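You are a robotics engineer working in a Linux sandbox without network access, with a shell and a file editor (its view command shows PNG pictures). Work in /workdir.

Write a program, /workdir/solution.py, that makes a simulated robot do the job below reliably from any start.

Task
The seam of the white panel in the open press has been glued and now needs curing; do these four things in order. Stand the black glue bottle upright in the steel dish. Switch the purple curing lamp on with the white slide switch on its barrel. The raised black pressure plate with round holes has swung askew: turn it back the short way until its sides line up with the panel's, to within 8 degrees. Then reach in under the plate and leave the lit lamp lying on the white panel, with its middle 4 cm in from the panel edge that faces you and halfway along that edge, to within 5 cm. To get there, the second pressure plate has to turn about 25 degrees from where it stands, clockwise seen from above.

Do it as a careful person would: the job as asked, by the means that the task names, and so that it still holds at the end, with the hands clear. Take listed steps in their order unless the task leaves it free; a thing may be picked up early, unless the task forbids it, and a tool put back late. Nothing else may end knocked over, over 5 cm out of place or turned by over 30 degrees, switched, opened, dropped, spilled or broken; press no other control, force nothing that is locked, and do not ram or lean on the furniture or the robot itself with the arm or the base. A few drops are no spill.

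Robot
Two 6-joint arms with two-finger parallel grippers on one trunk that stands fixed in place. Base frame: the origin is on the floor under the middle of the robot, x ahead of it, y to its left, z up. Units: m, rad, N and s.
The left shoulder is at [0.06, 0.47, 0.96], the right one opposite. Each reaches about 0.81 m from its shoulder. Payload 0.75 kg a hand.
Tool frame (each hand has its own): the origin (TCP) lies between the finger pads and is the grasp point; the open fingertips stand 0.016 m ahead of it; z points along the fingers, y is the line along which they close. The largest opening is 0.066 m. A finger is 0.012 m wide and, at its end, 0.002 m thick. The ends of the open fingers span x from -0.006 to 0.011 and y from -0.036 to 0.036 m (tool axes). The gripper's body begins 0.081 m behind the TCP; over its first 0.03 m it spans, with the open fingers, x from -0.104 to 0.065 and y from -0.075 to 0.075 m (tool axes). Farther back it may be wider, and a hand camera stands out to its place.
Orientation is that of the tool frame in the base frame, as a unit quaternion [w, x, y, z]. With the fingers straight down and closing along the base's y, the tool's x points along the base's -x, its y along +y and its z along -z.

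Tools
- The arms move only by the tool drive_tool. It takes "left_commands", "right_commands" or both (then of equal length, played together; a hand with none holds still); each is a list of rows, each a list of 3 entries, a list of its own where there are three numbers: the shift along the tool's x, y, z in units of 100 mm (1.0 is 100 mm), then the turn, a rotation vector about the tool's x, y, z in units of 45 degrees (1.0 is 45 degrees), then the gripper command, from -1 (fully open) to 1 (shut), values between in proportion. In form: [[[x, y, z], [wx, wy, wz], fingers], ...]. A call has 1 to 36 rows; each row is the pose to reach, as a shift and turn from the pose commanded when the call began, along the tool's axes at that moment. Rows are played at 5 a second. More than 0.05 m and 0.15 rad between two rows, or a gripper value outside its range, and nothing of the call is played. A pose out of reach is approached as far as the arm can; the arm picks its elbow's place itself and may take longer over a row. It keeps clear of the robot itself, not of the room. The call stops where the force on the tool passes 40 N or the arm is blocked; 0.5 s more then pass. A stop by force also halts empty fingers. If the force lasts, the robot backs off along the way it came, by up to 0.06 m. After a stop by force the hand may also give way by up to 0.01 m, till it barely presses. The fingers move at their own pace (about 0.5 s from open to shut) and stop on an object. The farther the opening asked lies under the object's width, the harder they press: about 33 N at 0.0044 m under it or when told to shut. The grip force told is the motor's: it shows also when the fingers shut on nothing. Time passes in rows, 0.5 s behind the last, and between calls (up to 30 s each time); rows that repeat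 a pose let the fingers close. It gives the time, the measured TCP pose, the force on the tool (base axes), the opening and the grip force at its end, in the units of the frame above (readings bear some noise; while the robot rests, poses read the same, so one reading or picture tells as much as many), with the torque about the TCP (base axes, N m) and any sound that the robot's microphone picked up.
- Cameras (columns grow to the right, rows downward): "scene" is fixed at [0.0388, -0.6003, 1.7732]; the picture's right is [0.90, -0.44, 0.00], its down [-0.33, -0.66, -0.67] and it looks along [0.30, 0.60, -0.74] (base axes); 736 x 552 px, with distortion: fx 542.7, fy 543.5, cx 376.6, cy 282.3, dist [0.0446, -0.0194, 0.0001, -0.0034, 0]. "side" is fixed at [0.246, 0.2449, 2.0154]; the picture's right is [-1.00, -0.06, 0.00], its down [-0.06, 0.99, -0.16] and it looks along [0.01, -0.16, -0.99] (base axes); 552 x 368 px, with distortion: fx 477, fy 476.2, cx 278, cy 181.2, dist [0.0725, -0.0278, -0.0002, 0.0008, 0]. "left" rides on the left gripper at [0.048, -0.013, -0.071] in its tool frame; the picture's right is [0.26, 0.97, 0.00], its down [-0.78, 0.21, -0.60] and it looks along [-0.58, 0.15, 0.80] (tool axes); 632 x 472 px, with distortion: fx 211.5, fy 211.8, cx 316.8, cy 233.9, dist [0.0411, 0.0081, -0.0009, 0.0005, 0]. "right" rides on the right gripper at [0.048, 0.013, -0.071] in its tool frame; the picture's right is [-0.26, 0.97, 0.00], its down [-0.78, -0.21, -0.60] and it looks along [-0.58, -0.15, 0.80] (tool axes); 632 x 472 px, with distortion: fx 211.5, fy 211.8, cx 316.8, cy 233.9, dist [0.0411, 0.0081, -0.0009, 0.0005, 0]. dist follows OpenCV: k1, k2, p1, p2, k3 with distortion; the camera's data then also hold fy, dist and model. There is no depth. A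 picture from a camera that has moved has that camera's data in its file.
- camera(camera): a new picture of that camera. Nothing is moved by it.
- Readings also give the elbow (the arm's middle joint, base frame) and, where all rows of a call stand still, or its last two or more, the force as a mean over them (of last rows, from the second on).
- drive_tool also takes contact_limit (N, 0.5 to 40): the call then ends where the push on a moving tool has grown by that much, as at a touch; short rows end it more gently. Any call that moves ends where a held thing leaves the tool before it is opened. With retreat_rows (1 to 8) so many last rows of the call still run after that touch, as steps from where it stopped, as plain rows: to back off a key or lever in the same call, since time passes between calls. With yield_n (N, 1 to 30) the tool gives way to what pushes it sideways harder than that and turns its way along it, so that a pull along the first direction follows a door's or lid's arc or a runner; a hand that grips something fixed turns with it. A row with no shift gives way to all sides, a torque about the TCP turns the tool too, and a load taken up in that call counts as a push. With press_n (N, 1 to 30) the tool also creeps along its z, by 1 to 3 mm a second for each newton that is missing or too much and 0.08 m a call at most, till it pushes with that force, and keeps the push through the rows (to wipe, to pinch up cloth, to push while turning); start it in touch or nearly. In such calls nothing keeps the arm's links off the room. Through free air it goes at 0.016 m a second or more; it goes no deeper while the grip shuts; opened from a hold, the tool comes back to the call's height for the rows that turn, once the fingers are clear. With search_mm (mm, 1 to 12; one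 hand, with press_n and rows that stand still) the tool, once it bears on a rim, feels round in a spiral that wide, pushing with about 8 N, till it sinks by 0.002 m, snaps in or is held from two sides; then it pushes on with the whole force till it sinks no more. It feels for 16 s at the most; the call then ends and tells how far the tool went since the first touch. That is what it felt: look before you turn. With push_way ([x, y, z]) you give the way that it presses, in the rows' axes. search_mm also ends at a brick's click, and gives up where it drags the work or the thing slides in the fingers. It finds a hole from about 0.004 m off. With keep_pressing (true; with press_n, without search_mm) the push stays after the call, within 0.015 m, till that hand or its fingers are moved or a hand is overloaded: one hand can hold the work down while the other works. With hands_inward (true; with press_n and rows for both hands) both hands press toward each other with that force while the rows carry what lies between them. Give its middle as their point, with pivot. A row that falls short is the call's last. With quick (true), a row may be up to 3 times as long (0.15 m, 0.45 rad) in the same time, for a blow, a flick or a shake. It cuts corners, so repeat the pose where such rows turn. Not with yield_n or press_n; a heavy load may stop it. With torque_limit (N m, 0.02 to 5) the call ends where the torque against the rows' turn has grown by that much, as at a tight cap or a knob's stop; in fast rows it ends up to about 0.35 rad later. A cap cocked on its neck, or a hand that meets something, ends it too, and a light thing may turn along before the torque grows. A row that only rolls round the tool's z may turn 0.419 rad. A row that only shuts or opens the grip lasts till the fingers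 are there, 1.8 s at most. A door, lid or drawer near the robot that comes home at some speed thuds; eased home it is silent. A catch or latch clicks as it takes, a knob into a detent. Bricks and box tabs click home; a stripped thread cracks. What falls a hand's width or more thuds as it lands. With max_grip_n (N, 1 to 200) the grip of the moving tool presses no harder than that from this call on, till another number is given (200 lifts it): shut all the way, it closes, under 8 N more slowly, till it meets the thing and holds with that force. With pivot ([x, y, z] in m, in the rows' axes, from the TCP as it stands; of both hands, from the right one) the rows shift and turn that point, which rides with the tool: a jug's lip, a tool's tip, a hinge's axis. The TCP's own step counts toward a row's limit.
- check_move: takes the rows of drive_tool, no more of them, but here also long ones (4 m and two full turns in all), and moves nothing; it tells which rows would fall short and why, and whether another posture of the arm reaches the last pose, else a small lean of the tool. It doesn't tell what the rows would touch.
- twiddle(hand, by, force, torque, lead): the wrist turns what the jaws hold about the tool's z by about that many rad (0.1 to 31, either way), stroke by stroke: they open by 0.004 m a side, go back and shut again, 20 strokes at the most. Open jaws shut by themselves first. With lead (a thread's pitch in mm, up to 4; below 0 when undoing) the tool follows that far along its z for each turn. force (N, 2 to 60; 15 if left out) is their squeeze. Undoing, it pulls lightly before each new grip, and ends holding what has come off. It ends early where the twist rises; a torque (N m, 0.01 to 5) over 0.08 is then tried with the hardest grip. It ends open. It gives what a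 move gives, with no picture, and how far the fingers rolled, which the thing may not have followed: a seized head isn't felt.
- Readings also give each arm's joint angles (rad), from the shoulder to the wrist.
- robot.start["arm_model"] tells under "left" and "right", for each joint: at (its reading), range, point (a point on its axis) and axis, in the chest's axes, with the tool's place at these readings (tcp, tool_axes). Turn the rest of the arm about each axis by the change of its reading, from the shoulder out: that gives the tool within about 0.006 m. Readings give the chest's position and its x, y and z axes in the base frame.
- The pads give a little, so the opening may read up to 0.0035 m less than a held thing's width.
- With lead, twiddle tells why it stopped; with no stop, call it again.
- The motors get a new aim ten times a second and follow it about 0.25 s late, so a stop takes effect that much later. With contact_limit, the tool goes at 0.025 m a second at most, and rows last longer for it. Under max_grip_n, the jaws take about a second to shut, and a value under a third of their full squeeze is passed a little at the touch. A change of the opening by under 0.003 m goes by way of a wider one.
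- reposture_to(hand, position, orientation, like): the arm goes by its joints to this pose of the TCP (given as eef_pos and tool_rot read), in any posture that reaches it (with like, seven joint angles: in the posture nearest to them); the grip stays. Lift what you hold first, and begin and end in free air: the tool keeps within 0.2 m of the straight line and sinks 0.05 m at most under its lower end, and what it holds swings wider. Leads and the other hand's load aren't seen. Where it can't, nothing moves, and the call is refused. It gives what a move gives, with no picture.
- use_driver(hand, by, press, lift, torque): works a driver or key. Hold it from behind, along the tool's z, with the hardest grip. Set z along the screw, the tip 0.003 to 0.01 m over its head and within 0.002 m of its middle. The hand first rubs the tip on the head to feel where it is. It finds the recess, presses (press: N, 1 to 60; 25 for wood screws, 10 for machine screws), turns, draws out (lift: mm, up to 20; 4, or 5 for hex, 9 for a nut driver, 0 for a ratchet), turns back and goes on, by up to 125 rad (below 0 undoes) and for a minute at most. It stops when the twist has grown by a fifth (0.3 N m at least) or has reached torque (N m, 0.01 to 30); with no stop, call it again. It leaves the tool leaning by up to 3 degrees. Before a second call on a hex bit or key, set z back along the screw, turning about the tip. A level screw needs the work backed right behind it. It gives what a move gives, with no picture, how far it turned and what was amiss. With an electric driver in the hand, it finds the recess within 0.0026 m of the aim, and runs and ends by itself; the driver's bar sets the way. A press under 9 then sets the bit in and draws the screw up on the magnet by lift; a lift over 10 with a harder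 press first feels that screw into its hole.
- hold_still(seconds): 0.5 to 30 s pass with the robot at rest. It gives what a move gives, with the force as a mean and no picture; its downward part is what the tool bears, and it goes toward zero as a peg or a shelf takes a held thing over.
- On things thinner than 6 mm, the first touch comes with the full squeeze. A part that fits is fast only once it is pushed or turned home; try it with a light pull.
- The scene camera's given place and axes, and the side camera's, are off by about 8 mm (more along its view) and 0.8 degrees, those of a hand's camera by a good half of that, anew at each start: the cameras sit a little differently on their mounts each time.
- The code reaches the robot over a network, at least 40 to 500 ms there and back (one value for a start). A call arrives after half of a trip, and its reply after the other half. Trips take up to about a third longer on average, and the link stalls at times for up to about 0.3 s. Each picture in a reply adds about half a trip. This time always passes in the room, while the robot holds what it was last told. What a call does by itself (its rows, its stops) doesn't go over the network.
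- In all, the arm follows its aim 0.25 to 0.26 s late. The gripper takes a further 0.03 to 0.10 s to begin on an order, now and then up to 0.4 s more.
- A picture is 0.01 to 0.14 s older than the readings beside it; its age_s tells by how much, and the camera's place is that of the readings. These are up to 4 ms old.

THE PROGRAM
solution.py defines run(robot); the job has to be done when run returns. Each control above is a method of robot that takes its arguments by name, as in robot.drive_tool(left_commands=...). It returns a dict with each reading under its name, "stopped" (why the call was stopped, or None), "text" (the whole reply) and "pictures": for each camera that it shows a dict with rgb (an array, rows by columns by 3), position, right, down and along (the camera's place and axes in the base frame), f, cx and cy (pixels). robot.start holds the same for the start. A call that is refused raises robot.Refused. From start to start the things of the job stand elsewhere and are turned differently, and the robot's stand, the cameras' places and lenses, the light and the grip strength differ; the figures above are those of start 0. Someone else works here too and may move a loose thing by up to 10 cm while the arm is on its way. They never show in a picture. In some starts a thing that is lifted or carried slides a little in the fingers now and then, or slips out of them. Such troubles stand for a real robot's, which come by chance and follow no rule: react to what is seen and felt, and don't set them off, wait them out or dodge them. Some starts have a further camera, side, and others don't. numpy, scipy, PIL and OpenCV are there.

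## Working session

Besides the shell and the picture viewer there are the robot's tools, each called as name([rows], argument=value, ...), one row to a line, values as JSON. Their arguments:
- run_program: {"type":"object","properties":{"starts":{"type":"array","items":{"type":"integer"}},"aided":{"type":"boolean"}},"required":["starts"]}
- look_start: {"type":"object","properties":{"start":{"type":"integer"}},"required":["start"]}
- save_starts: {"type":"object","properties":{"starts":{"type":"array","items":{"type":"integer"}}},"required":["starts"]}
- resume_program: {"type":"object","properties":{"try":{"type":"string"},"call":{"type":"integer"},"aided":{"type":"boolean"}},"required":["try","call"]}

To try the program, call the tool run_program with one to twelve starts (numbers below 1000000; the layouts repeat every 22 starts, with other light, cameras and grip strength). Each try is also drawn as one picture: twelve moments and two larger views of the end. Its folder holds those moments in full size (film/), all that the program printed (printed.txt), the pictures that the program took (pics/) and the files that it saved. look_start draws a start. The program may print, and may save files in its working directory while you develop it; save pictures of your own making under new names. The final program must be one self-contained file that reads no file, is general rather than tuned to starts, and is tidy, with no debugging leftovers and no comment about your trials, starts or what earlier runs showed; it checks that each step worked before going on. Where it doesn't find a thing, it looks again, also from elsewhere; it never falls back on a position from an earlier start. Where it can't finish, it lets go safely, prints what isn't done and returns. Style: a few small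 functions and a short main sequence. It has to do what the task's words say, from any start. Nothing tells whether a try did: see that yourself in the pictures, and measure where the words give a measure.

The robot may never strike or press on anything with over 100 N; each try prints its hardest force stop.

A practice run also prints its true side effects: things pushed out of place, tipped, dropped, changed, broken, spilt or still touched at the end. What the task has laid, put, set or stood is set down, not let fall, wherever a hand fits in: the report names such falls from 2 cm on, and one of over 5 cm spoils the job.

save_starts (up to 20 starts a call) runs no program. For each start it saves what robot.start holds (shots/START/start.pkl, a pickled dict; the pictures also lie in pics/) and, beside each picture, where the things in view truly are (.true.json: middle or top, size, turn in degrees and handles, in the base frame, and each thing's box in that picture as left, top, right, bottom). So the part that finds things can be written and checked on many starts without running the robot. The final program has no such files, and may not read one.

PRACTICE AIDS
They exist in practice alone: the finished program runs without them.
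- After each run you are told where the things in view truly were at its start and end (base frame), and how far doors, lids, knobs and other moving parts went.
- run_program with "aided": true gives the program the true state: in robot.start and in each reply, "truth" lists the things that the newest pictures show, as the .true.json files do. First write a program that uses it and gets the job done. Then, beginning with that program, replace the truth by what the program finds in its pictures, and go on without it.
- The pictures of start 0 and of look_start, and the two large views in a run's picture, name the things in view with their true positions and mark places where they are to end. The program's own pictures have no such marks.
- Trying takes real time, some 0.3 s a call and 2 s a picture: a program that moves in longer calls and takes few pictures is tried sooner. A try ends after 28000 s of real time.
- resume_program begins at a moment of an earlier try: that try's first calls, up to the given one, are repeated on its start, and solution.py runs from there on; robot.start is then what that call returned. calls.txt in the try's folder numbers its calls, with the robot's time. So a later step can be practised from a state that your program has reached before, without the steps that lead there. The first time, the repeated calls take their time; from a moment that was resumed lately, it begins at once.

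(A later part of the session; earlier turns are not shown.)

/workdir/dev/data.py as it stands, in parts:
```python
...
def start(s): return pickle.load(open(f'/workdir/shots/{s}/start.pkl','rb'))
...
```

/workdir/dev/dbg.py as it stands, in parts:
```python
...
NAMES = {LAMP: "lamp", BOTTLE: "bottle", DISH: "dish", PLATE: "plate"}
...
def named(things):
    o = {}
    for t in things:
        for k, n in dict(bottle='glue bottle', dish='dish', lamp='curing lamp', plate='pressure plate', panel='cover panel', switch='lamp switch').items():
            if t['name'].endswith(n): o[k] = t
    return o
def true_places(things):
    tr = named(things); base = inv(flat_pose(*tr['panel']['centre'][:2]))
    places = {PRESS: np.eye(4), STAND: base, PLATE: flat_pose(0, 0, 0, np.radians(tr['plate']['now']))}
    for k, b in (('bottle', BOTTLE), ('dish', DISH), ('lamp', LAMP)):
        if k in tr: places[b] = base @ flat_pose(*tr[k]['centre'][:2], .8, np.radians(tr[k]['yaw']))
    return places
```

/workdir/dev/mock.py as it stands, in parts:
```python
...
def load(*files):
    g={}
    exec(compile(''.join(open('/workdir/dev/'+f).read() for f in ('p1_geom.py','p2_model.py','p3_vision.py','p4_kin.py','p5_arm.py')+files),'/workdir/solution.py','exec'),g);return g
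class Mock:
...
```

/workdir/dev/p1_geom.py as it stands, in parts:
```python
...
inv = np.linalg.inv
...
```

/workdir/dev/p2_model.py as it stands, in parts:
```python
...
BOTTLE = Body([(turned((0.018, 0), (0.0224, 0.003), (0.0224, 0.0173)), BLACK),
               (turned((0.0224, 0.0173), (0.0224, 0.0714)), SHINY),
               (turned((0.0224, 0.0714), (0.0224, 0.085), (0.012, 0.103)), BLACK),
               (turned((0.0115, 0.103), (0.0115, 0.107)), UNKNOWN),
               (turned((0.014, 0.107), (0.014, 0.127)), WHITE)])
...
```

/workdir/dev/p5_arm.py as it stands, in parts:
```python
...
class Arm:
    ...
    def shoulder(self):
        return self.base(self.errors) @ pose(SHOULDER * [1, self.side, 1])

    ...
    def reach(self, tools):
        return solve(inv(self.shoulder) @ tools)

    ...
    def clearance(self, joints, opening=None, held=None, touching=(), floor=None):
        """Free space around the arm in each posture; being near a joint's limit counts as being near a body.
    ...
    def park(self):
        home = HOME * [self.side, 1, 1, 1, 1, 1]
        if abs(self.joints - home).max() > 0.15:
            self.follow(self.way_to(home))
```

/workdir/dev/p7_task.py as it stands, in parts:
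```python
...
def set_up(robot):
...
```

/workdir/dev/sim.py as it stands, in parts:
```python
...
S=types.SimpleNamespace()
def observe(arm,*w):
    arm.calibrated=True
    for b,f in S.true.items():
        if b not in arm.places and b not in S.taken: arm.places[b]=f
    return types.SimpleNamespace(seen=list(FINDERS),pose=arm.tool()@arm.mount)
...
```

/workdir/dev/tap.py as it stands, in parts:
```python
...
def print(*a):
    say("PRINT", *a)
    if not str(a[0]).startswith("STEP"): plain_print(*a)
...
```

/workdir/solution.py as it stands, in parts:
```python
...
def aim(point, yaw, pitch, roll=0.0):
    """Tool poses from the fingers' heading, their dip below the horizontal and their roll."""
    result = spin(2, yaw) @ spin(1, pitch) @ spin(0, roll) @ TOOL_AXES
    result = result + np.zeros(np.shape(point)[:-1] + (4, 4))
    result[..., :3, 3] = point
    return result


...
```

```bash
cd /workdir/dev; cat p7_task.py
```

```text
# ---------------------------------------------------------------- looking around

FINDERS = {LAMP: find_lamp, BOTTLE: find_bottle, DISH: find_dish, PLATE: find_plate}
MIDDLES = {LAMP: (0, 0, 0.02), BOTTLE: (0, 0, 0.06), DISH: (0, 0, 0.04), PLATE: (-PLATE_HALF, 0, PLATE_Z)}
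TABLE_SPOTS = {"left": [(-0.15, 0.27), (-0.17, 0.1), (-0.02, 0.27), (-0.18, -0.05)],
               "right": [(-0.17, -0.06), (-0.2, -0.22), (-0.17, 0.1), (-0.17, 0.25)]}


def middle(body, places):
    return apply(places[body], np.array(MIDDLES[body]))[0]


def around_it(body, view, places):
    return [item for item in places.items() if item[0] is not body] + view.hiders


def in_sight(view, point, scene):
    point = apply(inv(view.pose), point)
    return view.shows(view.pixels(point), 20)[0] and first_hits(seen_from(view.pose, scene), point)[0][0] > 0.9


def observe(arm, *wanted):
    """Look with a hand camera and bring the places up to date. The view's `seen` lists the bodies it showed."""
    view, places = arm.look(), arm.places
    view.seen = []
    for body, find in FINDERS.items():
        if arm.calibrated and not (arm.held and arm.held[0] is body):
            scene = around_it(body, view, places) + ([(arm.held[0], arm.tool() @ arm.held[1])] if arm.held else [])
            widely = body in wanted or body not in places or in_sight(view, middle(body, places), scene)
            frame = find(view, scene, places.get(body), widely)
            if frame is not None:
                debug("seen", body, frame, places)
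                places[body] = frame
                view.seen.append(body)
    return view


def viewpoint(arm, target, distance, avoid=()):
    """A tool pose from which the hand camera shows a point well, away from earlier camera positions."""
    yaw, pitch, roll, scale = choices(np.radians(range(-100, 101, 20)), np.radians(range(5, 96, 15)), [0, np.pi], [0.85, 1, 1.25])
    tools = aim(np.zeros(3), yaw, pitch, roll)
    sight = apply(arm.mount, unit(np.array([0, -0.45, 1])) * distance * scale[:, None])
    tools[:, :3, 3] = target - np.einsum("nij,nj->ni", tools[:, :3, :3], sight)
    eyes, joints = (tools @ arm.mount)[:, :3, 3], arm.reach(tools)
    fixed = [(body, arm.places[body]) for body in (PRESS, PLATE)]
    probes = target + 0.05 * np.r_[np.eye(3), -np.eye(3)[:2]] + 0.005 * UP
    shown = np.mean([first_hits(seen_from(pose(probe), fixed), eyes - probe)[0] > 1 for probe in probes], 0)
    worth = 3 * shown - 2 * abs(unit(eyes - target)[:, 2] - 0.7) - 0.1 * abs(joints - arm.joints).sum(1)
    for eye in avoid:
        worth -= 2 * np.exp(-(np.linalg.norm(eyes - eye, axis=1) / 0.1) ** 2)
    room = arm.clearance(joints)
    if room.max() < 0.025:
        raise Setback(f"the {arm.name} hand has no place to look from")
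    return tools[np.argmax(np.where(room >= 0.025, worth, -np.inf))]


def take_turn(arm):
    """Clear the other arm away, and have this one take its bearings if it has not yet."""
    arm.other.park()
    if not arm.calibrated:
        arm.park()
        observe(arm)


def survey(arm, *wanted):
    """Look from one place after another until each wanted body has been seen afresh; gives the last view."""
    missing, eyes = set(wanted), []
    for arm in (arm, arm.other):
        take_turn(arm)
        spots = [np.r_[spot, TABLE_Z + 0.03] for spot in TABLE_SPOTS[arm.name]]
        for count in range(len(spots) + 2):
            known = [middle(body, arm.places) for body in wanted if body in missing and body in arm.places]
            target = known[0] if known and count < 2 else spots[count % len(spots)]
            try:
                arm.go(viewpoint(arm, target, 0.24, eyes))
            except Setback:
                continue
            view = observe(arm, *missing)
            eyes.append(view.pose[:3, 3])
            missing -= set(view.seen)
            if not missing:
                return view
    raise Setback("a thing is nowhere to be seen")


def nearest_arm(arms, body):
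    places = arms[0].places
    if body not in places:
        return arms[body is LAMP]
    return min(arms, key=lambda arm: np.linalg.norm(arm.shoulder[:2, 3] - places[body][:2, 3]))


# ---------------------------------------------------------------- picking up and putting down


class Grips:
    """Ways to take a body: tool poses in its frame before and after the fingers have aligned it, and their drawbacks."""

    def __init__(self, body, before, after, costs, width, opening, standoff):
        self.body, self.before, self.after, self.costs = body, before, after, costs
        self.width, self.opening, self.standoff = width, opening, standoff


class Goals:
    """Poses at which a body may be put, their drawbacks, the height to come down from, and what it may stand in."""

    def __init__(self, frames, costs, hover, touching=()):
        self.frames, self.costs, self.hover, self.touching = frames, costs, hover, list(touching)


def bottle_grips():
    height, yaw, pitch, roll, short = choices([0.06, 0.074], np.radians(range(0, 360, 10)), np.radians([8, 14, 20, 26, 32, 40, 48]), [0, np.pi], [0, 0.006])
    tools = aim(height[:, None] * UP, yaw, pitch, roll)
    tools[:, :3, 3] -= short[:, None] * tools[:, :3, 2]
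    return Grips(BOTTLE, tools, tools, 0.6 * short + 0.005 * abs(pitch - 0.5), 0.045, OPEN, 0.06)


def lamp_grips(spots, pitches, ends):
    along, pitch, end, roll, lean, skew = choices(spots, np.radians(pitches), ends, [0, np.pi], [-0.22, 0, 0.22], [-0.25, 0, 0.25])
    points = np.c_[along, 0 * along, 0.004 + 0.016 * np.sin(pitch) + 0.006 * np.cos(pitch)]
    after, before = aim(points, end, pitch, roll), spin(2, skew) @ spin(0, lean) @ aim(np.zeros(3), end, pitch, roll)
    before[:, :3, 3] = points + 0.012 * abs(lean)[:, None] * UP
    return Grips(LAMP, before, after, 0.04 * abs(lean) + 0.02 * abs(skew) + 0.006 * (along > 0.04), 0.024, 0.048, 0.045)


def pick_room(arm, grips, frames):
    tools = frames @ grips.before
    tools, floor = tools.reshape(-1, 4, 4), apply(frames, grips.body.skin)[..., 2].min()
    contact = dict(opening=grips.opening, touching=[grips.body], floor=floor)
    return np.minimum(arm.room(tools, backed(tools, grips.standoff / 2), **contact), 0.004 + arm.room(backed(tools, grips.standoff), **contact))


def put_room(arm, grips, hold, goals):
    tools = goals.frames @ hold
    contact = dict(opening=grips.opening, held=(grips.body, inv(hold)), touching=goals.touching, floor=goals.frames[:, 2, 3].min())
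    return np.minimum(arm.room(tools, raised(tools, goals.hover), **contact), arm.room(backed(tools, grips.standoff), **contact))


def plan_move(arms, grips, goals, needed):
    """The arm and the grip's index that bring a body to one of the goals with most room, or None."""
    frame, options = arms[0].places[grips.body], []
    for arm in arms:
        room = pick_room(arm, grips, frame)
        order = [index for index in np.argsort(grips.costs - room) if room[index] > needed]
        for index in order[:20] + order[20::1 + len(order) // 30]:
            there = np.minimum(put_room(arm, grips, grips.after[index], goals), room[index] + 0.01)
            best = np.argmax(np.where(there > needed, there - goals.costs, -1))
            if there[best] > needed:
                worth = min(room[index], there[best]) - grips.costs[index] - goals.costs[best]
                options.append((worth, arm, index, goals.frames[best]))
    for worth, arm, index, goal in sorted(options, key=lambda option: -option[0])[:8]:
        hold = grips.after[index]
        try:
            arm.level_way(raised(frame @ hold, 0.008), raised(goal @ hold, goals.hover), opening=grips.width, held=(grips.body, inv(hold)), floor=TABLE_Z)
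            debug("plan", arm, worth, frame @ grips.before[index], goal)
            return arm, index
        except Setback:
            continue
    return None


def approach(arm, body, pose_on_body, standoff):
    """Bring the tool to a standoff from its pose on a body, and see that the body is still where it was."""
    take_turn(arm)
    planned = arm.places[body]
    arm.go(standoff(planned @ pose_on_body))
    view = observe(arm, body)
    if body not in view.seen:
        raise Setback("the thing is not in front of the hand")
    if np.linalg.norm((arm.places[body] - planned)[:3, 3]) > 0.015:
        raise Setback("the thing has been moved")
    return view


def pick_up(arm, grips, index):
    body, places = grips.body, arm.places
    arm.grip(grips.opening)
    planned = places[body]
    approach(arm, body, grips.before[index], lambda tool: backed(tool, grips.standoff))
    if body is BOTTLE and planned[2, 2] > 0.7:
        places[body] = flat_pose(*places[body][:3, 3], yaw_of(planned))
    tool = places[body] @ grips.before[index]
    arm.settle(backed(tool, grips.standoff / 2), 0.003)
    arm.settle(tool)
    arm.grip(0)
    debug("grip", arm)
    if abs(arm.opening - grips.width) > 0.007:
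        raise Setback("the fingers missed")
    arm.held = (body, inv(grips.after[index]))
    del places[body]
    arm.glide(raised(arm.tool(), 0.008))


def put_down(arm, grips, goals_now):
    """Carry the held body to the best of the goals, set it down by feel and draw back."""
    body, goal = grips.body, None
    for _ in range(3):
        goals, hold = goals_now(), inv(arm.held[1])
        worth = put_room(arm, grips, hold, goals) - goals.costs
        if goal is not None:
            worth -= 0.02 * np.array([np.linalg.norm(pose_vector(inv(goal) @ frame)[3:]) for frame in goals.frames])
        goal = goals.frames[np.argmax(worth)]
        above = raised(goal @ hold, goals.hover)
        if arm.miss(above) < 0.015:
            break
        arm.follow(arm.level_way(arm.tool(), above, floor=TABLE_Z), 0.02)
        observe(arm)
    tool = goal @ hold
    arm.settle(raised(tool, goals.hover), 0.004)
    arm.glide(raised(tool, 0.012))
    arm.press_down(tool[:3, 3], 0.007, tool[2, 3] - 0.02)
    arm.grip(grips.opening)
    arm.held, arm.places[body] = None, goal
    arm.glide(backed(arm.tool(), grips.standoff))


def move(arms, grips, goals_now, needed):
    """Take a body to one of the goals if there is a way with the needed room; gives the arm that did it, or None."""
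    plan = plan_move(arms, grips, goals_now(), needed)
    if plan:
        pick_up(plan[0], grips, plan[1])
        put_down(plan[0], grips, goals_now)
        return plan[0]


# ---------------------------------------------------------------- the four steps

LAMP_GOAL = np.array([-PANEL_HALF + 0.04, 0.0])
REAR_GRIPS = lamp_grips([-0.06], [40, 44, 48, 53], [0])
ANY_GRIPS = lamp_grips([-0.062, -0.04, -0.015, 0.01, 0.028, 0.053], [40, 46, 53, 62, 75, 90], [0, np.pi])


def stand_bottle(arms):
    places = arms[0].places

    def in_dish():
        frames = places[DISH] @ raised(spin(2, np.radians(range(0, 360, 12))), DISH_FLOOR)
        return Goals(frames, np.zeros(len(frames)), 0.055, [DISH])

    def done():
        return places[BOTTLE][2, 2] > 0.95 and np.linalg.norm((places[BOTTLE] - places[DISH])[:2, 3]) < 0.04

    survey(nearest_arm(arms, BOTTLE), BOTTLE, DISH, *([] if LAMP in places else [LAMP]))
    if not done():
        arm = move(arms, bottle_grips(), in_dish, 0.002)
        if not arm:
            raise Setback("no way to take the bottle")
        if BOTTLE not in observe(arm, BOTTLE).seen:
            survey(arm, BOTTLE)
    if not done():
        raise Setback("the bottle does not stand in the dish")


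def fetch_lamp(arms):
    """Lay the lamp out in the open, turned so that a hand can take it from behind."""
    x, y, yaw = choices([-0.21, -0.23], np.arange(-0.2, 0.16, 0.05), np.radians(range(-100, 101, 20)))
    frames = spin(2, yaw)
    frames[:, :3, 3] = np.c_[x, y, np.full(len(x), TABLE_Z)]
    frames = frames[x - 0.077 * abs(np.cos(yaw)) > -0.29]
    square_on = REAR_GRIPS.costs == 0
    holds = REAR_GRIPS.after[square_on]
    room = np.max([put_room(arm, REAR_GRIPS, hold, Goals(frames, 0, 0.02)) for arm in arms for hold in holds], 0)
    frames, room = frames[room > 0.012], room[room > 0.012]
    shifts = np.array([pose_vector(inv(arms[0].places[LAMP]) @ frame) for frame in frames])
    costs = 0.02 * np.linalg.norm(shifts[:, :2], axis=1) + 0.002 * abs(shifts[:, 5]) + 0.5 * (AMPLE - room)
    arm = move(arms, ANY_GRIPS, lambda: Goals(frames, costs, 0.015), 0.002)
    if not arm:
        raise Setback("no way to take the lamp")
    if LAMP not in observe(arm, LAMP).seen:
        survey(arm, LAMP)


def fingertip_poses(point, yaw, pitch, roll, push):
    """Tool poses with the shut fingers' foremost corner in the push direction at a point."""
    tools = aim(point, yaw, pitch, roll)
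    corners = box((-0.0017, 0.0079), (-0.003, 0.003), [0.016])
    weights = np.exp((push @ tools[:, :3, :3]) @ corners.T / 0.001)
    tools[:, :3, 3] -= np.einsum("nij,nj->ni", tools[:, :3, :3], weights @ corners / weights.sum(1, keepdims=True))
    return tools


def switch_is_on(view, places):
    """True or False as the view shows the switch, or None if it does not."""
    slide, evidence = fit_switch(view, places[LAMP], around_it(LAMP, view, places))
    debug("switch", slide, evidence)
    return slide > 0.65 if LAMP in view.seen and evidence > 6 else None


def plan_switch(arms):
    """The arm, and the tool's pose on the lamp, that press on the switch with most room, or None."""
    lamp = arms[0].places[LAMP]
    yaw, pitch, roll = np.radians(choices(range(0, 360, 15), [50, 60, 70, 80], range(0, 360, 30)))
    tools = fingertip_poses((SWITCH_OFF, 0, SWITCH_TOP), yaw, pitch, roll, -UP)
    eyes = (tools @ arms[0].mount)[:, :3, 3]
    costs = 0.015 * (1.4 - pitch) + 0.02 * (1 - unit(eyes)[:, 2])
    passed = lamp @ tools, lamp @ flat_pose(0.015, 0) @ tools, raised(lamp @ tools, 0.03)
    rooms = np.array([arm.room(*passed, opening=0, touching=[LAMP], floor=TABLE_Z) for arm in arms])
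    which, index = np.unravel_index(np.argmax(np.where(rooms > 0.01, rooms - costs, -1)), rooms.shape)
    debug("plan", arms[which], rooms[which, index], lamp @ tools[index], lamp)
    return (arms[which], tools[index]) if rooms[which, index] > 0.01 else None


def light_lamp(arms):
    places = arms[0].places
    survey(nearest_arm(arms, LAMP), LAMP)
    plan = plan_switch(arms)
    if not plan:
        fetch_lamp(arms)
        plan = plan_switch(arms)
    if not plan:
        raise Setback("no way to reach the switch")
    arm, on_switch = plan
    arm.grip(0)
    view = approach(arm, LAMP, on_switch, lambda tool: raised(tool, 0.03))
    if not switch_is_on(view, places):
        tool = places[LAMP] @ on_switch
        arm.settle(raised(tool, 0.012))
        if not arm.press_down(tool[:3, 3], 0.016, tool[2, 3] - 0.005):
            raise Setback("the fingers missed the switch")
        way = places[LAMP][:3, 0]
        for _ in range(6):
            left = SWITCH_TRAVEL + 0.004 - (arm.tool() - tool)[:3, 3] @ way
            if left > 0.001:
                arm.glide(pose(way * min(left, 0.005)) @ arm.tool())
        arm.glide(raised(arm.tool(), 0.045))
        view = observe(arm, LAMP)
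    if not switch_is_on(view, places):
        raise Setback("the switch is not seen to be on")


def push_plate(arms):
    """Push the near side of the plate at the end that stands out, until it is square with the panel."""
    places = arms[0].places
    askew = yaw_of(places[PLATE])
    yaw, pitch, roll = np.radians(choices(range(-40, 51, 10), [0, 10, 20, 30], range(0, 360, 45)))
    tools = fingertip_poses((-PLATE_HALF, 0.095 * np.sign(askew), PLATE_Z), yaw, pitch, roll, np.array([1.0, 0, 0]))
    passed = [spin(2, askew) @ flat_pose(-0.03, 0) @ tools, spin(2, askew) @ tools, spin(2, askew / 2) @ tools, tools]
    rooms = []
    for arm in arms:
        arm.places = {**places, PLATE: spin(2, askew / 2) @ flat_pose(0.05, 0)}
        rooms.append(arm.room(*passed, opening=0, touching=[PLATE]))
        arm.places = places
    which, index = np.unravel_index(np.argmax(np.array(rooms) - 0.01 * abs(yaw) - 0.01 * abs(pitch - 0.2)), np.shape(rooms))
    arm, tool = arms[which], tools[index]
    debug("plan", arm, rooms[which][index], tool, np.eye(4))
    take_turn(arm)
    arm.grip(0)
    arm.go(passed[0][index])
    observe(arm)
    arm.settle(places[PLATE] @ flat_pose(-0.01, 0) @ tool)
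    for turn in np.linspace(askew, 0, 2 + int(abs(askew) / 0.08))[1:]:
        arm.glide(spin(2, turn) @ tool, 0.006)
        places[PLATE] = spin(2, turn)
        debug("push", arm, spin(2, turn) @ tool)
    for _ in range(4):
        if (tool - arm.tool())[0, 3] > 0.0015:
            arm.glide(tool, 0.006)
            debug("push", arm, tool)
    arm.glide(flat_pose(-0.04, 0) @ arm.tool())
    return arm


def square_plate(arms):
    places = arms[0].places
    for _ in range(3):
        if abs(yaw_of(places[PLATE])) < np.radians(3):
            return
        survey(push_plate(arms), PLATE)
    raise Setback("the plate is still askew")


def lay_lamp(arms):
    places = arms[0].places

    def on_panel():
        yaw, deeper = choices(np.radians(range(-40, 41, 10)), [0.0, 0.005])
        frames = spin(2, yaw)
        frames[:, :3, 3] = np.r_[LAMP_GOAL, PANEL_Z] + np.outer(deeper, [1, 0, 0])
        return Goals(frames, 0.003 * abs(yaw) - 0.5 * deeper, 0.015)

    def done():
        return abs(places[LAMP][2, 3] - PANEL_Z) < 0.01 and np.linalg.norm(places[LAMP][:2, 3] - LAMP_GOAL) < 0.03

    survey(nearest_arm(arms, LAMP), LAMP)
    if not done():
        arm = move(arms, REAR_GRIPS, on_panel, 0.006)
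        if not arm:
            fetch_lamp(arms)
            arm = move(arms, REAR_GRIPS, on_panel, 0.002)
        if not arm:
            raise Setback("no way to bring the lamp to the panel")
        if LAMP not in observe(arm, LAMP).seen:
            survey(arm, LAMP)
    if not done():
        raise Setback("the lamp does not lie at its place")


def recover(arm):
    pass


def set_up(robot):
    places = {PRESS: np.eye(4), STAND: np.eye(4)}
    arms = [Arm(robot, name, places) for name in ("left", "right")]
    arms[0].other, arms[1].other = arms[1], arms[0]
    hiders = arms[0].bodies() + arms[1].bodies()
    pictures = robot.start["pictures"]
    quality, press, askew = max((fit_press(View(pictures[name]), hiders) for name in ("scene", "side") if name in pictures), key=lambda fit: fit[0])
    places.update({STAND: inv(press), PLATE: spin(2, askew)})
    return arms


STEPS = [("the glue bottle stands in the dish", stand_bottle), ("the lamp is switched on", light_lamp),
         ("the plate lines up with the panel", square_plate), ("the lamp lies on the panel", lay_lamp)]


def run(robot):
    arms = set_up(robot)
    for number, (name, step) in enumerate(STEPS):
        for _ in range(4):
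            try:
                print("STEP", name)
                step(arms)
                break
            except Setback as setback:
                print(f"Setback: {setback}.")
                for arm in arms:
                    recover(arm)
        else:
            print("Not done:", "; ".join(name for name, _ in STEPS[number:]))
            break
    for arm in arms:
        arm.park()
```

```bash
cd /workdir/dev; cat sim.py mock.py dbg.py tap.py build.sh
```

```text
# offline planning test with perfect perception
from mock import *
import types
g=load('p6_find.py','p7_task.py','dbg.py');globals().update(g)
S=types.SimpleNamespace()
def observe(arm,*w):
    arm.calibrated=True
    for b,f in S.true.items():
        if b not in arm.places and b not in S.taken: arm.places[b]=f
    return types.SimpleNamespace(seen=list(FINDERS),pose=arm.tool()@arm.mount)
def grip(s,o):
    s.fingers=o;s.drive([s.command]*4)
    if o==0:
        for b,w in((BOTTLE,.045),(LAMP,.024)):
            if b in s.places and b.distance(apply(inv(s.places[b]),s.tool()[:3,3]),.03)[0]<.002: s.opening=s.fingers=w;S.taken.add(b)
def press_down(s,p,e,l):
    t=s.tool();t[:3,3]=p;s.glide(t);S.on=S.on or e>.01;return True
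def cm(s,v): return inv(s.tool())@s.places[STAND]@v.pose
g.update(observe=observe,switch_is_on=lambda *a:S.on,fit_press=lambda *a:(100,inv(S.true[STAND]),np.radians(25)),FRICTION=np.full(6,1e-5))
Arm.grip=grip;Arm.press_down=press_down;Arm.calibrated_mount=cm
def one(n,jitter=None,verbose=False):
    rb=Mock(g,n%22);S.true=true_places(rb.start['truth']);S.taken=set();S.on=False;del LOG[:]
    if jitter: jitter(S.true)
    g['print']=lambda *a:say('PRINT',*a);t=time.time()
    try: g['run'](rb)
    except Setback as e: say('PRINT crash',e)
    L=[e[1] for e in LOG if e[0]=='say']
    if verbose: print('\n'.join(l for l in L if not l.startswith(('settle','push'))))
    print(n,f'{time.time()-t:.0f}s rows {rb.rows}',' '.join({'plan':lambda w:w[1][0]+w[2],'route':lambda w:'' if w[1]=='0.022' else '('+w[1][3:]+')','PRINT':lambda w:'|' if w[1]=='STEP' else ' '.join(w[1:])}[l.split()[0]](l.split()) for l in L if l.startswith(('plan','PRINT','route'))).replace('  ',' '),flush=True)
if __name__=='__main__':
    for n in map(int,sys.argv[1:]): one(n,verbose=len(sys.argv)==2)
import sys,copy,json,time
import numpy as np
from data import start
def load(*files):
    g={}
    exec(compile(''.join(open('/workdir/dev/'+f).read() for f in ('p1_geom.py','p2_model.py','p3_vision.py','p4_kin.py','p5_arm.py')+files),'/workdir/solution.py','exec'),g);return g
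class Mock:
    class Refused(Exception): pass
    def __init__(s,g,n):
        s.g=g;s.start=start(n);s.start['truth']=json.load(open(f'/workdir/shots/{n}/pics/000_scene.true.json'))['things']
        s.r={k:v for k,v in s.start.items() if k not in('pictures','truth')};s.r['stopped']=None;s.rows=0;s.calls=0
    def drive_tool(s,**k):
        g=s.g;s.calls+=1
        for h,m in(('left',-1),('right',1)):
            if h+'_commands' in k:
                sg=np.array([m,1,1,m,1,m]);T=g['links'](np.delete(s.r[h+'_joint angles'],2)*sg)[2];p=np.eye(4)
                assert len(k[h+'_commands'])<=36
                for a,b,c in k[h+'_commands']:
                    D=g['pose'](np.array(a)/10,np.array(b)*np.pi/4);d=g['pose_vector'](np.linalg.inv(p)@D);p=D;s.rows+=1
                    assert np.linalg.norm(d[:3])<.05 and np.linalg.norm(d[3:])<.15,d
                s.r[h+'_joint angles']=list(np.insert(g['solve'](T@D)*sg,2,0));s.r[h+'_opening']=(1-c)*.033
        return dict(s.r)
    def camera(s,camera): return dict(pictures=s.start['pictures'])

import pickle
LOG = []
NAMES = {LAMP: "lamp", BOTTLE: "bottle", DISH: "dish", PLATE: "plate"}
def say(*a):
    LOG.append(("say", " ".join(map(str, a))))
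def ypr(T):
    return Rotation.from_matrix(T[:3, :3] @ TOOL_AXES[:3, :3].T).as_euler("ZYX", degrees=True).round()
def debug(kind, *a):
    if kind == "look":
        arm, view, before, found, share = a
        d = pose_vector(inv(before) @ arm.tool())
        LOG.append(("view", arm.name, view.pose, view.hiders and [(0, f) for _, f in view.hiders], {NAMES.get(b, "press" if b is PRESS else "stand"): f for b, f in arm.places.items()}, arm.held and (NAMES[arm.held[0]], arm.tool() @ arm.held[1]), arm.tool()))
        say("look", sum(e[0] == "view" for e in LOG) - 1, arm.name[0], arm.tool()[:3, 3].round(3), ypr(arm.tool()), "d", round(np.linalg.norm(d[:3]) * 1000, 1), round(np.linalg.norm(d[3:]) * 57.3, 1), round(found), round(share, 2))
    elif kind == "settle":
        say("settle", a[2], round(a[0].miss(a[1]) * 1000, 1), (a[0].friction * 1000).round())
    elif kind == "route":
        if len(a[2]) > 2: say("route", a[1], len(a[2]))
    elif kind == "plan":
        say("plan", a[0].name, round(a[1] * 1000), a[2][:3, 3].round(3), ypr(a[2]), "to", a[3][:3, 3].round(3), round(np.degrees(yaw_of(a[3]))))
    elif kind == "seen":
        b, f, places = a
        say("  seen", NAMES[b], f[:3, 3].round(3), round(np.degrees(yaw_of(f)), 1), round(f[2, 2], 2))
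    elif kind == "down":
        say("down", ((a[0].tool()[:3, 3] - a[1]) * 1000).round(1), round(a[2] * 1000))
    elif kind == "push":
        say("push", ((a[0].tool() - a[1])[:3, 3] * 1000).round(1))
    elif kind == "grip":
        say("grip", a[0].opening)
    elif kind == "plate":
        say("    plate", round(a[0]), round(np.degrees(yaw_of(a[1])), 1))
    elif kind in ("bottle", "lamp", "dish"):
        say("    " + kind, *[np.round(v, 2) for v in a])
    else:
        say(kind, *[np.round(v, 2) for v in a])
class Tap:
    def __init__(self, robot):
        self.robot, self.start, self.truth = robot, robot.start, robot.start.get("truth")
        self.Refused = robot.Refused
    def __getattr__(self, name):
        def call(**k):
            r = getattr(self.robot, name)(**k)
            LOG.append((name, k, r))
            if r.get("truth"): self.truth = r["truth"]
            if r.get("stopped"): say("STOPPED", r["text"][:400])
            return r
        return call
def named(things):
    o = {}
    for t in things:
        for k, n in dict(bottle='glue bottle', dish='dish', lamp='curing lamp', plate='pressure plate', panel='cover panel', switch='lamp switch').items():
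            if t['name'].endswith(n): o[k] = t
    return o
def true_places(things):
    tr = named(things); base = inv(flat_pose(*tr['panel']['centre'][:2]))
    places = {PRESS: np.eye(4), STAND: base, PLATE: flat_pose(0, 0, 0, np.radians(tr['plate']['now']))}
    for k, b in (('bottle', BOTTLE), ('dish', DISH), ('lamp', LAMP)):
        if k in tr: places[b] = base @ flat_pose(*tr[k]['centre'][:2], .8, np.radians(tr[k]['yaw']))
    return places

plain_run, plain_print = run, print
def print(*a):
    say("PRINT", *a)
    if not str(a[0]).startswith("STEP"): plain_print(*a)
def run(robot):
    try:
        plain_run(Tap(robot))
    finally:
        pickle.dump((robot.start, LOG), open("log.pkl", "wb"))
        open("say.txt", "w").write("\n".join(e[1] for e in LOG if e[0] == "say"))
#!/bin/sh
cd /workdir/dev; cat p1_geom.py p2_model.py p3_vision.py p4_kin.py p5_arm.py p6_find.py p7_task.py dbg.py tap.py "$@" > ../solution.py
```

```bash
cd /workdir/dev; export OMP_NUM_THREADS=1 OPENBLAS_NUM_THREADS=1; time python3 sim.py 2 2>&1 | tail -30; cat data.py; cat mont.py; cat rp.py
```

```text
Traceback (most recent call last):
  File "/workdir/dev/sim.py", line 31, in <module>
    for n in map(int,sys.argv[1:]): one(n,verbose=len(sys.argv)==2)
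                                    ~~~^^^^^^^^^^^^^^^^^^^^^^^^^^^^
  File "/workdir/dev/sim.py", line 25, in one
    try: g['run'](rb)
         ~~~~~~~~^^^^
  File "/workdir/solution.py", line 1232, in run
  File "/workdir/solution.py", line 1053, in stand_bottle
  File "/workdir/solution.py", line 1050, in done
KeyError: <Body object at 0x7f9d1f652520>
from tcam import *
def start(s): return pickle.load(open(f'/workdir/shots/{s}/start.pkl','rb'))
def named(things):
    o={}
    for t in things:
        for k,n in dict(bottle='glue bottle',dish='dish',lamp='curing lamp',plate='pressure plate',panel='cover panel',switch='lamp switch',lid='lid').items():
            if t['name'].endswith(n): o[k]=t
    return o
def truth(s): return named(json.load(open(f'/workdir/shots/{s}/pics/000_scene.true.json'))['things'])
def press(s): return np.r_[truth(s)['panel']['centre'][:2],0]
def ortho(p,T,X):
    u=proj(p,T,X).astype(np.float32)
    im=cv2.remap(p['rgb'],u[...,0],u[...,1],cv2.INTER_LINEAR).astype(np.float32)
    h,w=p['rgb'].shape[:2]
    im[(u[...,0]<0)|(u[...,1]<0)|(u[...,0]>w-1)|(u[...,1]>h-1)]=np.nan
    return im
def grid(im,xs,ys,step,lab=True):
    im=np.ascontiguousarray(im)
    for v in np.arange(-2,2,step):
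        i=np.argmin(abs(xs-v))
        if 0<i<len(xs)-1:
            im[i,::3]=(255,0,0); cv2.putText(im,'%.2f'%v,(2,i-2),0,0.4,(255,255,0))
        j=np.argmin(abs(ys-v))
        if 0<j<len(ys)-1:
            im[::3,j]=(255,0,0); cv2.putText(im,'%.2f'%v,(j+2,12),0,0.4,(255,255,0))
    return im
import sys,glob
from PIL import Image, ImageDraw
def mont(files,out,cols=3,w=632,gamma=0.75):
    ims=[Image.open(f).convert('RGB') if isinstance(f,str) else Image.fromarray(f) for f in files]
    h=int(w*ims[0].size[1]/ims[0].size[0])
    W=Image.new('RGB',(cols*w,((len(ims)+cols-1)//cols)*h))
    for i,im in enumerate(ims):
        im=im.point(lambda v:255*(v/255)**gamma).resize((w,h),Image.LANCZOS)
        ImageDraw.Draw(im).text((3,3),'/'.join(files[i].split('/')[-3::2]) if isinstance(files[i],str) else str(i),fill=(255,0,0))
        W.paste(im,(i%cols*w,i//cols*h))
    W.save(out)
if __name__=='__main__':
    mont(sys.argv[3:],'/workdir/m0.png',int(sys.argv[1]),int(sys.argv[2]))
from mock import *
import pickle
from mont import mont
g=load('dbg.py');globals().update(g)
class Rep:
    def __init__(s,st): s.start=st
    def camera(s,camera): return s.pic
def replay(run):
    st,L=pickle.load(open(f'../runs/{run}/log.pkl','rb'));rb=Rep(st);pl=true_places(st['truth'])
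    A={h:Arm(rb,h,pl) for h in('left','right')};A['left'].other,A['right'].other=A['right'],A['left'];V=[]
    for n,k,r in L:
        if n=='drive_tool':
            for a in A.values(): a.read(r)
        elif n=='camera' and k['camera'] in A: rb.pic=r;V.append(A[k['camera']].look())
    return V,pl
def wire(v,scene,sc=2,gam=.55):
    im=cv2.resize((255*np.clip(v.rgb/1.1,0,1)**gam).astype(np.uint8),None,fx=sc,fy=sc,interpolation=cv2.INTER_CUBIC)
    for b,f in scene:
        P=apply(inv(v.pose)@f,b.points);k=P[:,2]>.02
        for u,i in zip((v.pixels(P[k])+.5)*sc-.5,b.part[k]):
            if abs(u).max()<5000: cv2.circle(im,(int(u[0]),int(u[1])),1,[(255,0,0),(0,255,0),(0,160,255),(255,255,0),(255,0,255)][i%5],-1)
    return im
if __name__=='__main__':
    V,pl=replay('006_start2')
    mont([wire(V[2],pl.items(),4)[100:1300,600:2200][::-1,::-1].copy(),wire(V[2],[],4)[100:1300,600:2200][::-1,::-1].copy(),wire(V[3],pl.items(),3),wire(V[1],pl.items(),4)[:1200,600:2200]],'../m0.png',2,960,1)
real	0m9.901s
user	0m9.713s
sys	0m0.172s
```

```bash
cd /workdir/dev; export OMP_NUM_THREADS=1 OPENBLAS_NUM_THREADS=1; python3 - <<'E'
import json,glob
for n in range(22):
    th={}
    for f in sorted(glob.glob(f'/workdir/shots/{n}/pics/*.true.json')):
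        for t in json.load(open(f))['things']: th.setdefault(t['name'],t)
    from data import named
    print(n,sorted(named(th.values())), sorted(named(json.load(open(f'/workdir/shots/{n}/pics/000_scene.true.json'))['things'])))
print(json.dumps(list(th.values()),indent=0)[:3000].replace('\n',' '))
E
```

```text
0 ['bottle', 'dish', 'lamp', 'lid', 'panel', 'plate', 'switch'] ['bottle', 'dish', 'lamp', 'lid', 'panel', 'plate', 'switch']
1 ['bottle', 'dish', 'lamp', 'panel', 'plate', 'switch'] ['bottle', 'dish', 'lamp', 'panel', 'plate', 'switch']
2 ['bottle', 'dish', 'lamp', 'lid', 'panel', 'plate', 'switch'] ['bottle', 'dish', 'lamp', 'lid', 'panel', 'plate', 'switch']
3 ['bottle', 'dish', 'lamp', 'lid', 'panel', 'plate', 'switch'] ['bottle', 'dish', 'lamp', 'lid', 'panel', 'plate', 'switch']
4 ['bottle', 'dish', 'lamp', 'lid', 'panel', 'plate', 'switch'] ['bottle', 'dish', 'lamp', 'lid', 'panel', 'plate', 'switch']
5 ['bottle', 'dish', 'lamp', 'lid', 'panel', 'plate', 'switch'] ['bottle', 'dish', 'lamp', 'lid', 'panel', 'plate', 'switch']
6 ['bottle', 'dish', 'lamp', 'panel', 'plate', 'switch'] ['bottle', 'dish', 'lamp', 'panel', 'plate', 'switch']
7 ['bottle', 'dish', 'lamp', 'lid', 'panel', 'plate', 'switch'] ['bottle', 'dish', 'lamp', 'lid', 'panel', 'plate', 'switch']
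8 ['bottle', 'dish', 'lamp', 'panel', 'plate', 'switch'] ['bottle', 'dish', 'lamp', 'panel', 'plate', 'switch']
9 ['bottle', 'dish', 'lamp', 'panel', 'plate', 'switch'] ['bottle', 'dish', 'lamp', 'panel', 'plate', 'switch']
10 ['bottle', 'dish', 'lamp', 'panel', 'plate', 'switch'] ['bottle', 'dish', 'lamp', 'panel', 'plate', 'switch']
11 ['bottle', 'dish', 'lamp', 'lid', 'panel', 'plate', 'switch'] ['bottle', 'dish', 'lamp', 'lid', 'panel', 'plate', 'switch']
12 ['bottle', 'dish', 'lamp', 'lid', 'panel', 'plate', 'switch'] ['bottle', 'dish', 'lamp', 'lid', 'panel', 'plate', 'switch']
13 ['bottle', 'dish', 'lamp', 'panel', 'plate', 'switch'] ['bottle', 'dish', 'lamp', 'panel', 'plate', 'switch']
14 ['bottle', 'dish', 'lamp', 'lid', 'panel', 'plate', 'switch'] ['bottle', 'dish', 'lamp', 'lid', 'panel', 'plate', 'switch']
15 ['bottle', 'dish', 'lamp', 'lid', 'panel', 'plate', 'switch'] ['bottle', 'dish', 'lamp', 'lid', 'panel', 'plate', 'switch']
16 ['bottle', 'dish', 'lamp', 'lid', 'panel', 'plate', 'switch'] ['bottle', 'dish', 'lamp', 'lid', 'panel', 'plate', 'switch']
17 ['bottle', 'dish', 'lamp', 'lid', 'panel', 'plate', 'switch'] ['bottle', 'dish', 'lamp', 'lid', 'panel', 'plate', 'switch']
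18 ['bottle', 'dish', 'lamp', 'panel', 'plate', 'switch'] ['bottle', 'dish', 'lamp', 'panel', 'plate', 'switch']
19 ['bottle', 'dish', 'lamp', 'panel', 'plate', 'switch'] ['bottle', 'dish', 'lamp', 'panel', 'plate', 'switch']
20 ['bottle', 'dish', 'lamp', 'panel', 'plate', 'switch'] ['bottle', 'dish', 'lamp', 'panel', 'plate', 'switch']
21 ['bottle', 'dish', 'lamp', 'panel', 'plate', 'switch'] ['bottle', 'dish', 'lamp', 'panel', 'plate', 'switch']
[ { "name": "glue bottle", "centre": [ 0.321, 0.053, 0.861 ], "size": [ 0.046, 0.046, 0.123 ], "yaw": -37.0, "tilt": 0, "foot_top_z": [ 0.8, 0.923 ], "box": [ -47, -13, 92, 60 ] }, { "name": "kitting dish", "centre": [ 0.347, 0.292, 0.821 ], "size": [ 0.15, 0.146, 0.042 ], "yaw": 43.0, "tilt": 0, "foot_top_z": [ 0.8, 0.842 ], "box": [ 173, 48, 270, 160 ] }, { "name": "curing lamp switch", "centre": [ 0.295, -0.15, 0.83 ], "handles": [ [ 0.295, -0.15, 0.831 ] ], "moves": "slides", "axis": [ 0.87, -0.49, 0.0 ], "now": 0.0, "shut_open": [ 0.0, 0.008 ] }, { "name": "second pressure plate", "centre": [ 0.504, -0.007, 1.109 ], "moves": "turns", "axis": [ 0.0, 0.0, 1.0 ], "pivot": [ 0.504, -0.007, 1.11 ], "now": 25.0, "shut_open": [ 0.0, 360.0 ], "box": [ -27, 294, 36, 339 ] }, { "name": "curing lamp", "centre": [ 0.288, -0.147, 0.813 ], "size": [ 0.158, 0.026, 0.026 ], "yaw": -29.0, "tilt": 0, "foot_top_z": [ 0.8, 0.826 ] }, { "name": "finished cover panel", "centre": [ 0.504, -0.007, 0.981 ], "size": [ 0.276, 0.276, 0.009 ], "yaw": 0.0, "tilt": 0, "foot_top_z": [ 0.977, 0.986 ], "box": [ -32, 88, 65, 198 ] }, { "name": "second front lifting shoe", "centre": [ 0.504, -0.147, 0.968 ], "moves": "slides", "axis": [ 0.0, 0.0, 1.0 ], "now": -0.0, "shut_open": [ 0.0, 0.022 ] }, { "name": "second back lifting shoe", "centre": [ 0.504, 0.133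, 0.968 ], "moves": "slides", "axis": [ 0.0, 0.0, 1.0 ], "now": -0.0, "shut_open": [ 0.0, 0.022 ] } ]
```

```bash
cd /workdir/dev; export OMP_NUM_THREADS=1 OPENBLAS_NUM_THREADS=1; sed -i "s/except Setback as e: say('PRINT crash',e)/except Exception as e: say('PRINT crash',repr(e))/" sim.py; time python3 sim.py 2 2>&1 | tail -30
```

```text
PRINT STEP the glue bottle stands in the dish
route 0.007 4
plan left 10 [-0.126  0.15   0.877] [-21.  26.   0.] to [-0.144  0.303  0.812] 32
route 0.022 3
grip 0.045
PRINT Setback: no free way for the left arm.
PRINT STEP the glue bottle stands in the dish
route 0.014 3
PRINT crash KeyError(<Body object at 0x7f90df2fe520>)
2 9s rows 76 | (07) l10 Setback: no free way for the left arm. | (14) crash KeyError(<Body object at 0x7f90df2fe520>)
real	0m9.831s
user	0m9.663s
sys	0m0.176s
```

```bash
cd /workdir/dev; export OMP_NUM_THREADS=1 OPENBLAS_NUM_THREADS=1; cat > t8.py <<'E'
from sim import *
rb=Mock(g,2);S.true=true_places(rb.start['truth']);S.taken=set()
arms=set_up(rb);a=arms[0];observe(a);a.other.park()
print(a.shoulder[:3,3],{NAMES.get(b):f[:3,3].round(3) for b,f in a.places.items()})
T=aim(np.array([-0.126,0.15,0.877]),np.radians(-21),np.radians(26));held=(BOTTLE,inv(T)@a.places[BOTTLE])
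np.set_printoptions(linewidth=200)
ys=np.arange(.06,.34,.02)
for dz in(.008,.067):
  for yaw in (-21,-45):
    print(dz,yaw,'\n      ',(ys*100).round().astype(int))
    for x in np.arange(-.1,-.3,-.02):
        t=aim(np.c_[x+0*ys,ys,0*ys+.877+dz],np.radians(yaw),np.radians(26))
        print(f'{x:.2f}',np.maximum(a.clearance(a.reach(t),opening=.045,held=held,floor=.8)*1000,-9).round().astype(int))
E
python3 t8.py
```

```text
[-0.444  0.527  0.96 ] {None: array([-0.504,  0.057,  0.   ]), 'plate': array([0., 0., 0.]), 'bottle': array([-0.121,  0.148,  0.8  ]), 'dish': array([-0.144,  0.303,  0.8  ]), 'lamp': array([-0.2  ,  0.011,  0.8  ])}
0.008 -21 
       [ 6  8 10 12 14 16 18 20 22 24 26 28 30 32 34]
-0.10 [-9 -9 -5  1  1 10 11 11  2 -9 -9 -9 -9 -9 -9]
-0.12 [-1  2  5 12 15 19 11 11 -4 -9 -9 -9 -9 -9 -9]
-0.14 [ 3 17 19 24 24 24 16  8 -8 -9 -9 -9 -9 -9 -9]
-0.16 [11 23 24 24 24 24 24  9 -8 -9 -9 -9 -9 -9 -9]
-0.18 [ 9 16 23 24 24 24 24 13 -3 -9 -9 -9 -9 -9 -9]
-0.20 [ 4  4  7 15 24 28 30 18  5 -9 -9 -9 -9 -9 -9]
-0.22 [ 4  4  4  9 18 18 18 18 14  2 -9 -9 -9 -9 -9]
-0.24 [ 4  4  4 14 18 18 18 18 18 13  7  1 -3 -2  3]
-0.26 [ 4  4  4 18 18 18 18 18 18 18 18 15 12  9  3]
-0.28 [17 11 15 18 18 18 18 18 18 18 18 18 16  9  2]
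0.008 -45 
       [ 6  8 10 12 14 16 18 20 22 24 26 28 30 32 34]
-0.10 [-9 -9 -6  1 -9 -9 -9 -9 -9 -9 -9 -9 -9 -9 -9]
-0.12 [-3  1  1 10  4 -9 -9 -9 -9 -9 -9 -9 -9 -9 -9]
-0.14 [ 2  3 11 13  8  3 -9 -9 -9 -9 -9 -9 -9 -9 -9]
-0.16 [ 8 16 22 17 12  7  2 -9 -9 -9 -9 -9 -9 -9 -9]
-0.18 [ 7 14 21 20 15 10  6  1 -9 -9 -9 -9 -9 -9 -9]
-0.20 [ 4  4  6 13 18 14  9  5  1 -9 -9 -9 -9 -9 -9]
-0.22 [ 4  4  4  8 21 17 12  8  4  1 -9 -9 -9 -9 -9]
-0.24 [ 4  4  4 12 18 18 16 12  8  4  1 -9 -9 -9 -9]
-0.26 [ 5  4  5 18 18 18 18 15 11  8  4  1 -9 -9 -9]
-0.28 [18 13 14 18 18 18 18 18 14 11  8  3 -9 -9 -9]
0.067 -21 
       [ 6  8 10 12 14 16 18 20 22 24 26 28 30 32 34]
-0.10 [-8 -8 -8 -8 -8 -8 -7  3 21 23 23 23 24 23 22]
-0.12 [-8 -8 -8 -8 -8 -8 -3 10 23 23 23 23 23 24 23]
-0.14 [-8 -8 -8 -8 -8 -8  4 17 24 23 23 23 23 24 24]
-0.16 [-8 -8 -8 -8 -8 -3  7 21 23 24 23 23 23 23 23]
-0.18 [ 0  0  0  0  2  7 15 23 23 24 23 24 23 24 19]
-0.20 [14 14 14 14 15 19 30 23 24 23 23 23 23 20 15]
-0.22 [30 30 30 30 30 30 30 26 23 24 23 23 23 18 12]
-0.24 [30 30 30 30 30 30 30 30 26 23 24 24 22 16 10]
-0.26 [30 30 30 30 30 30 30 30 30 26 23 23 21 15  9]
-0.28 [30 30 30 30 30 30 30 30 30 30 30 27 21 15  9]
0.067 -45 
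       [ 6  8 10 12 14 16 18 20 22 24 26 28 30 32 34]
-0.10 [-8 -8 -8 -8 -8 -9 -9 -9  5 14 22 23 23 23 24]
-0.12 [-8 -8 -8 -8 -8 -8 -9 -9 -9  5 14 23 23 24 24]
-0.14 [-8 -8 -8 -8 -8 -8  3 -9 -9 -9  6 16 24 23 23]
-0.16 [-8 -8 -8 -8 -8 -3  7  8 -9 -9 -9  8 19 24 22]
-0.18 [-1 -1  0  2  2  7 14 17  9  0 -9 -9 11 19 17]
-0.20 [15 15 15 15 16 21 30 23 18 11  2 -9  1 14 11]
-0.22 [30 30 30 30 30 30 30 30 23 22 14  5 -9  5  6]
-0.24 [30 30 30 30 30 30 30 30 27 23 20 14 10 -9 -9]
-0.26 [30 30 30 30 30 30 30 30 29 23 17 12  6 -9 -9]
-0.28 [30 30 30 30 30 30 30 30 27 21 15  9  4 -9 -9]
```

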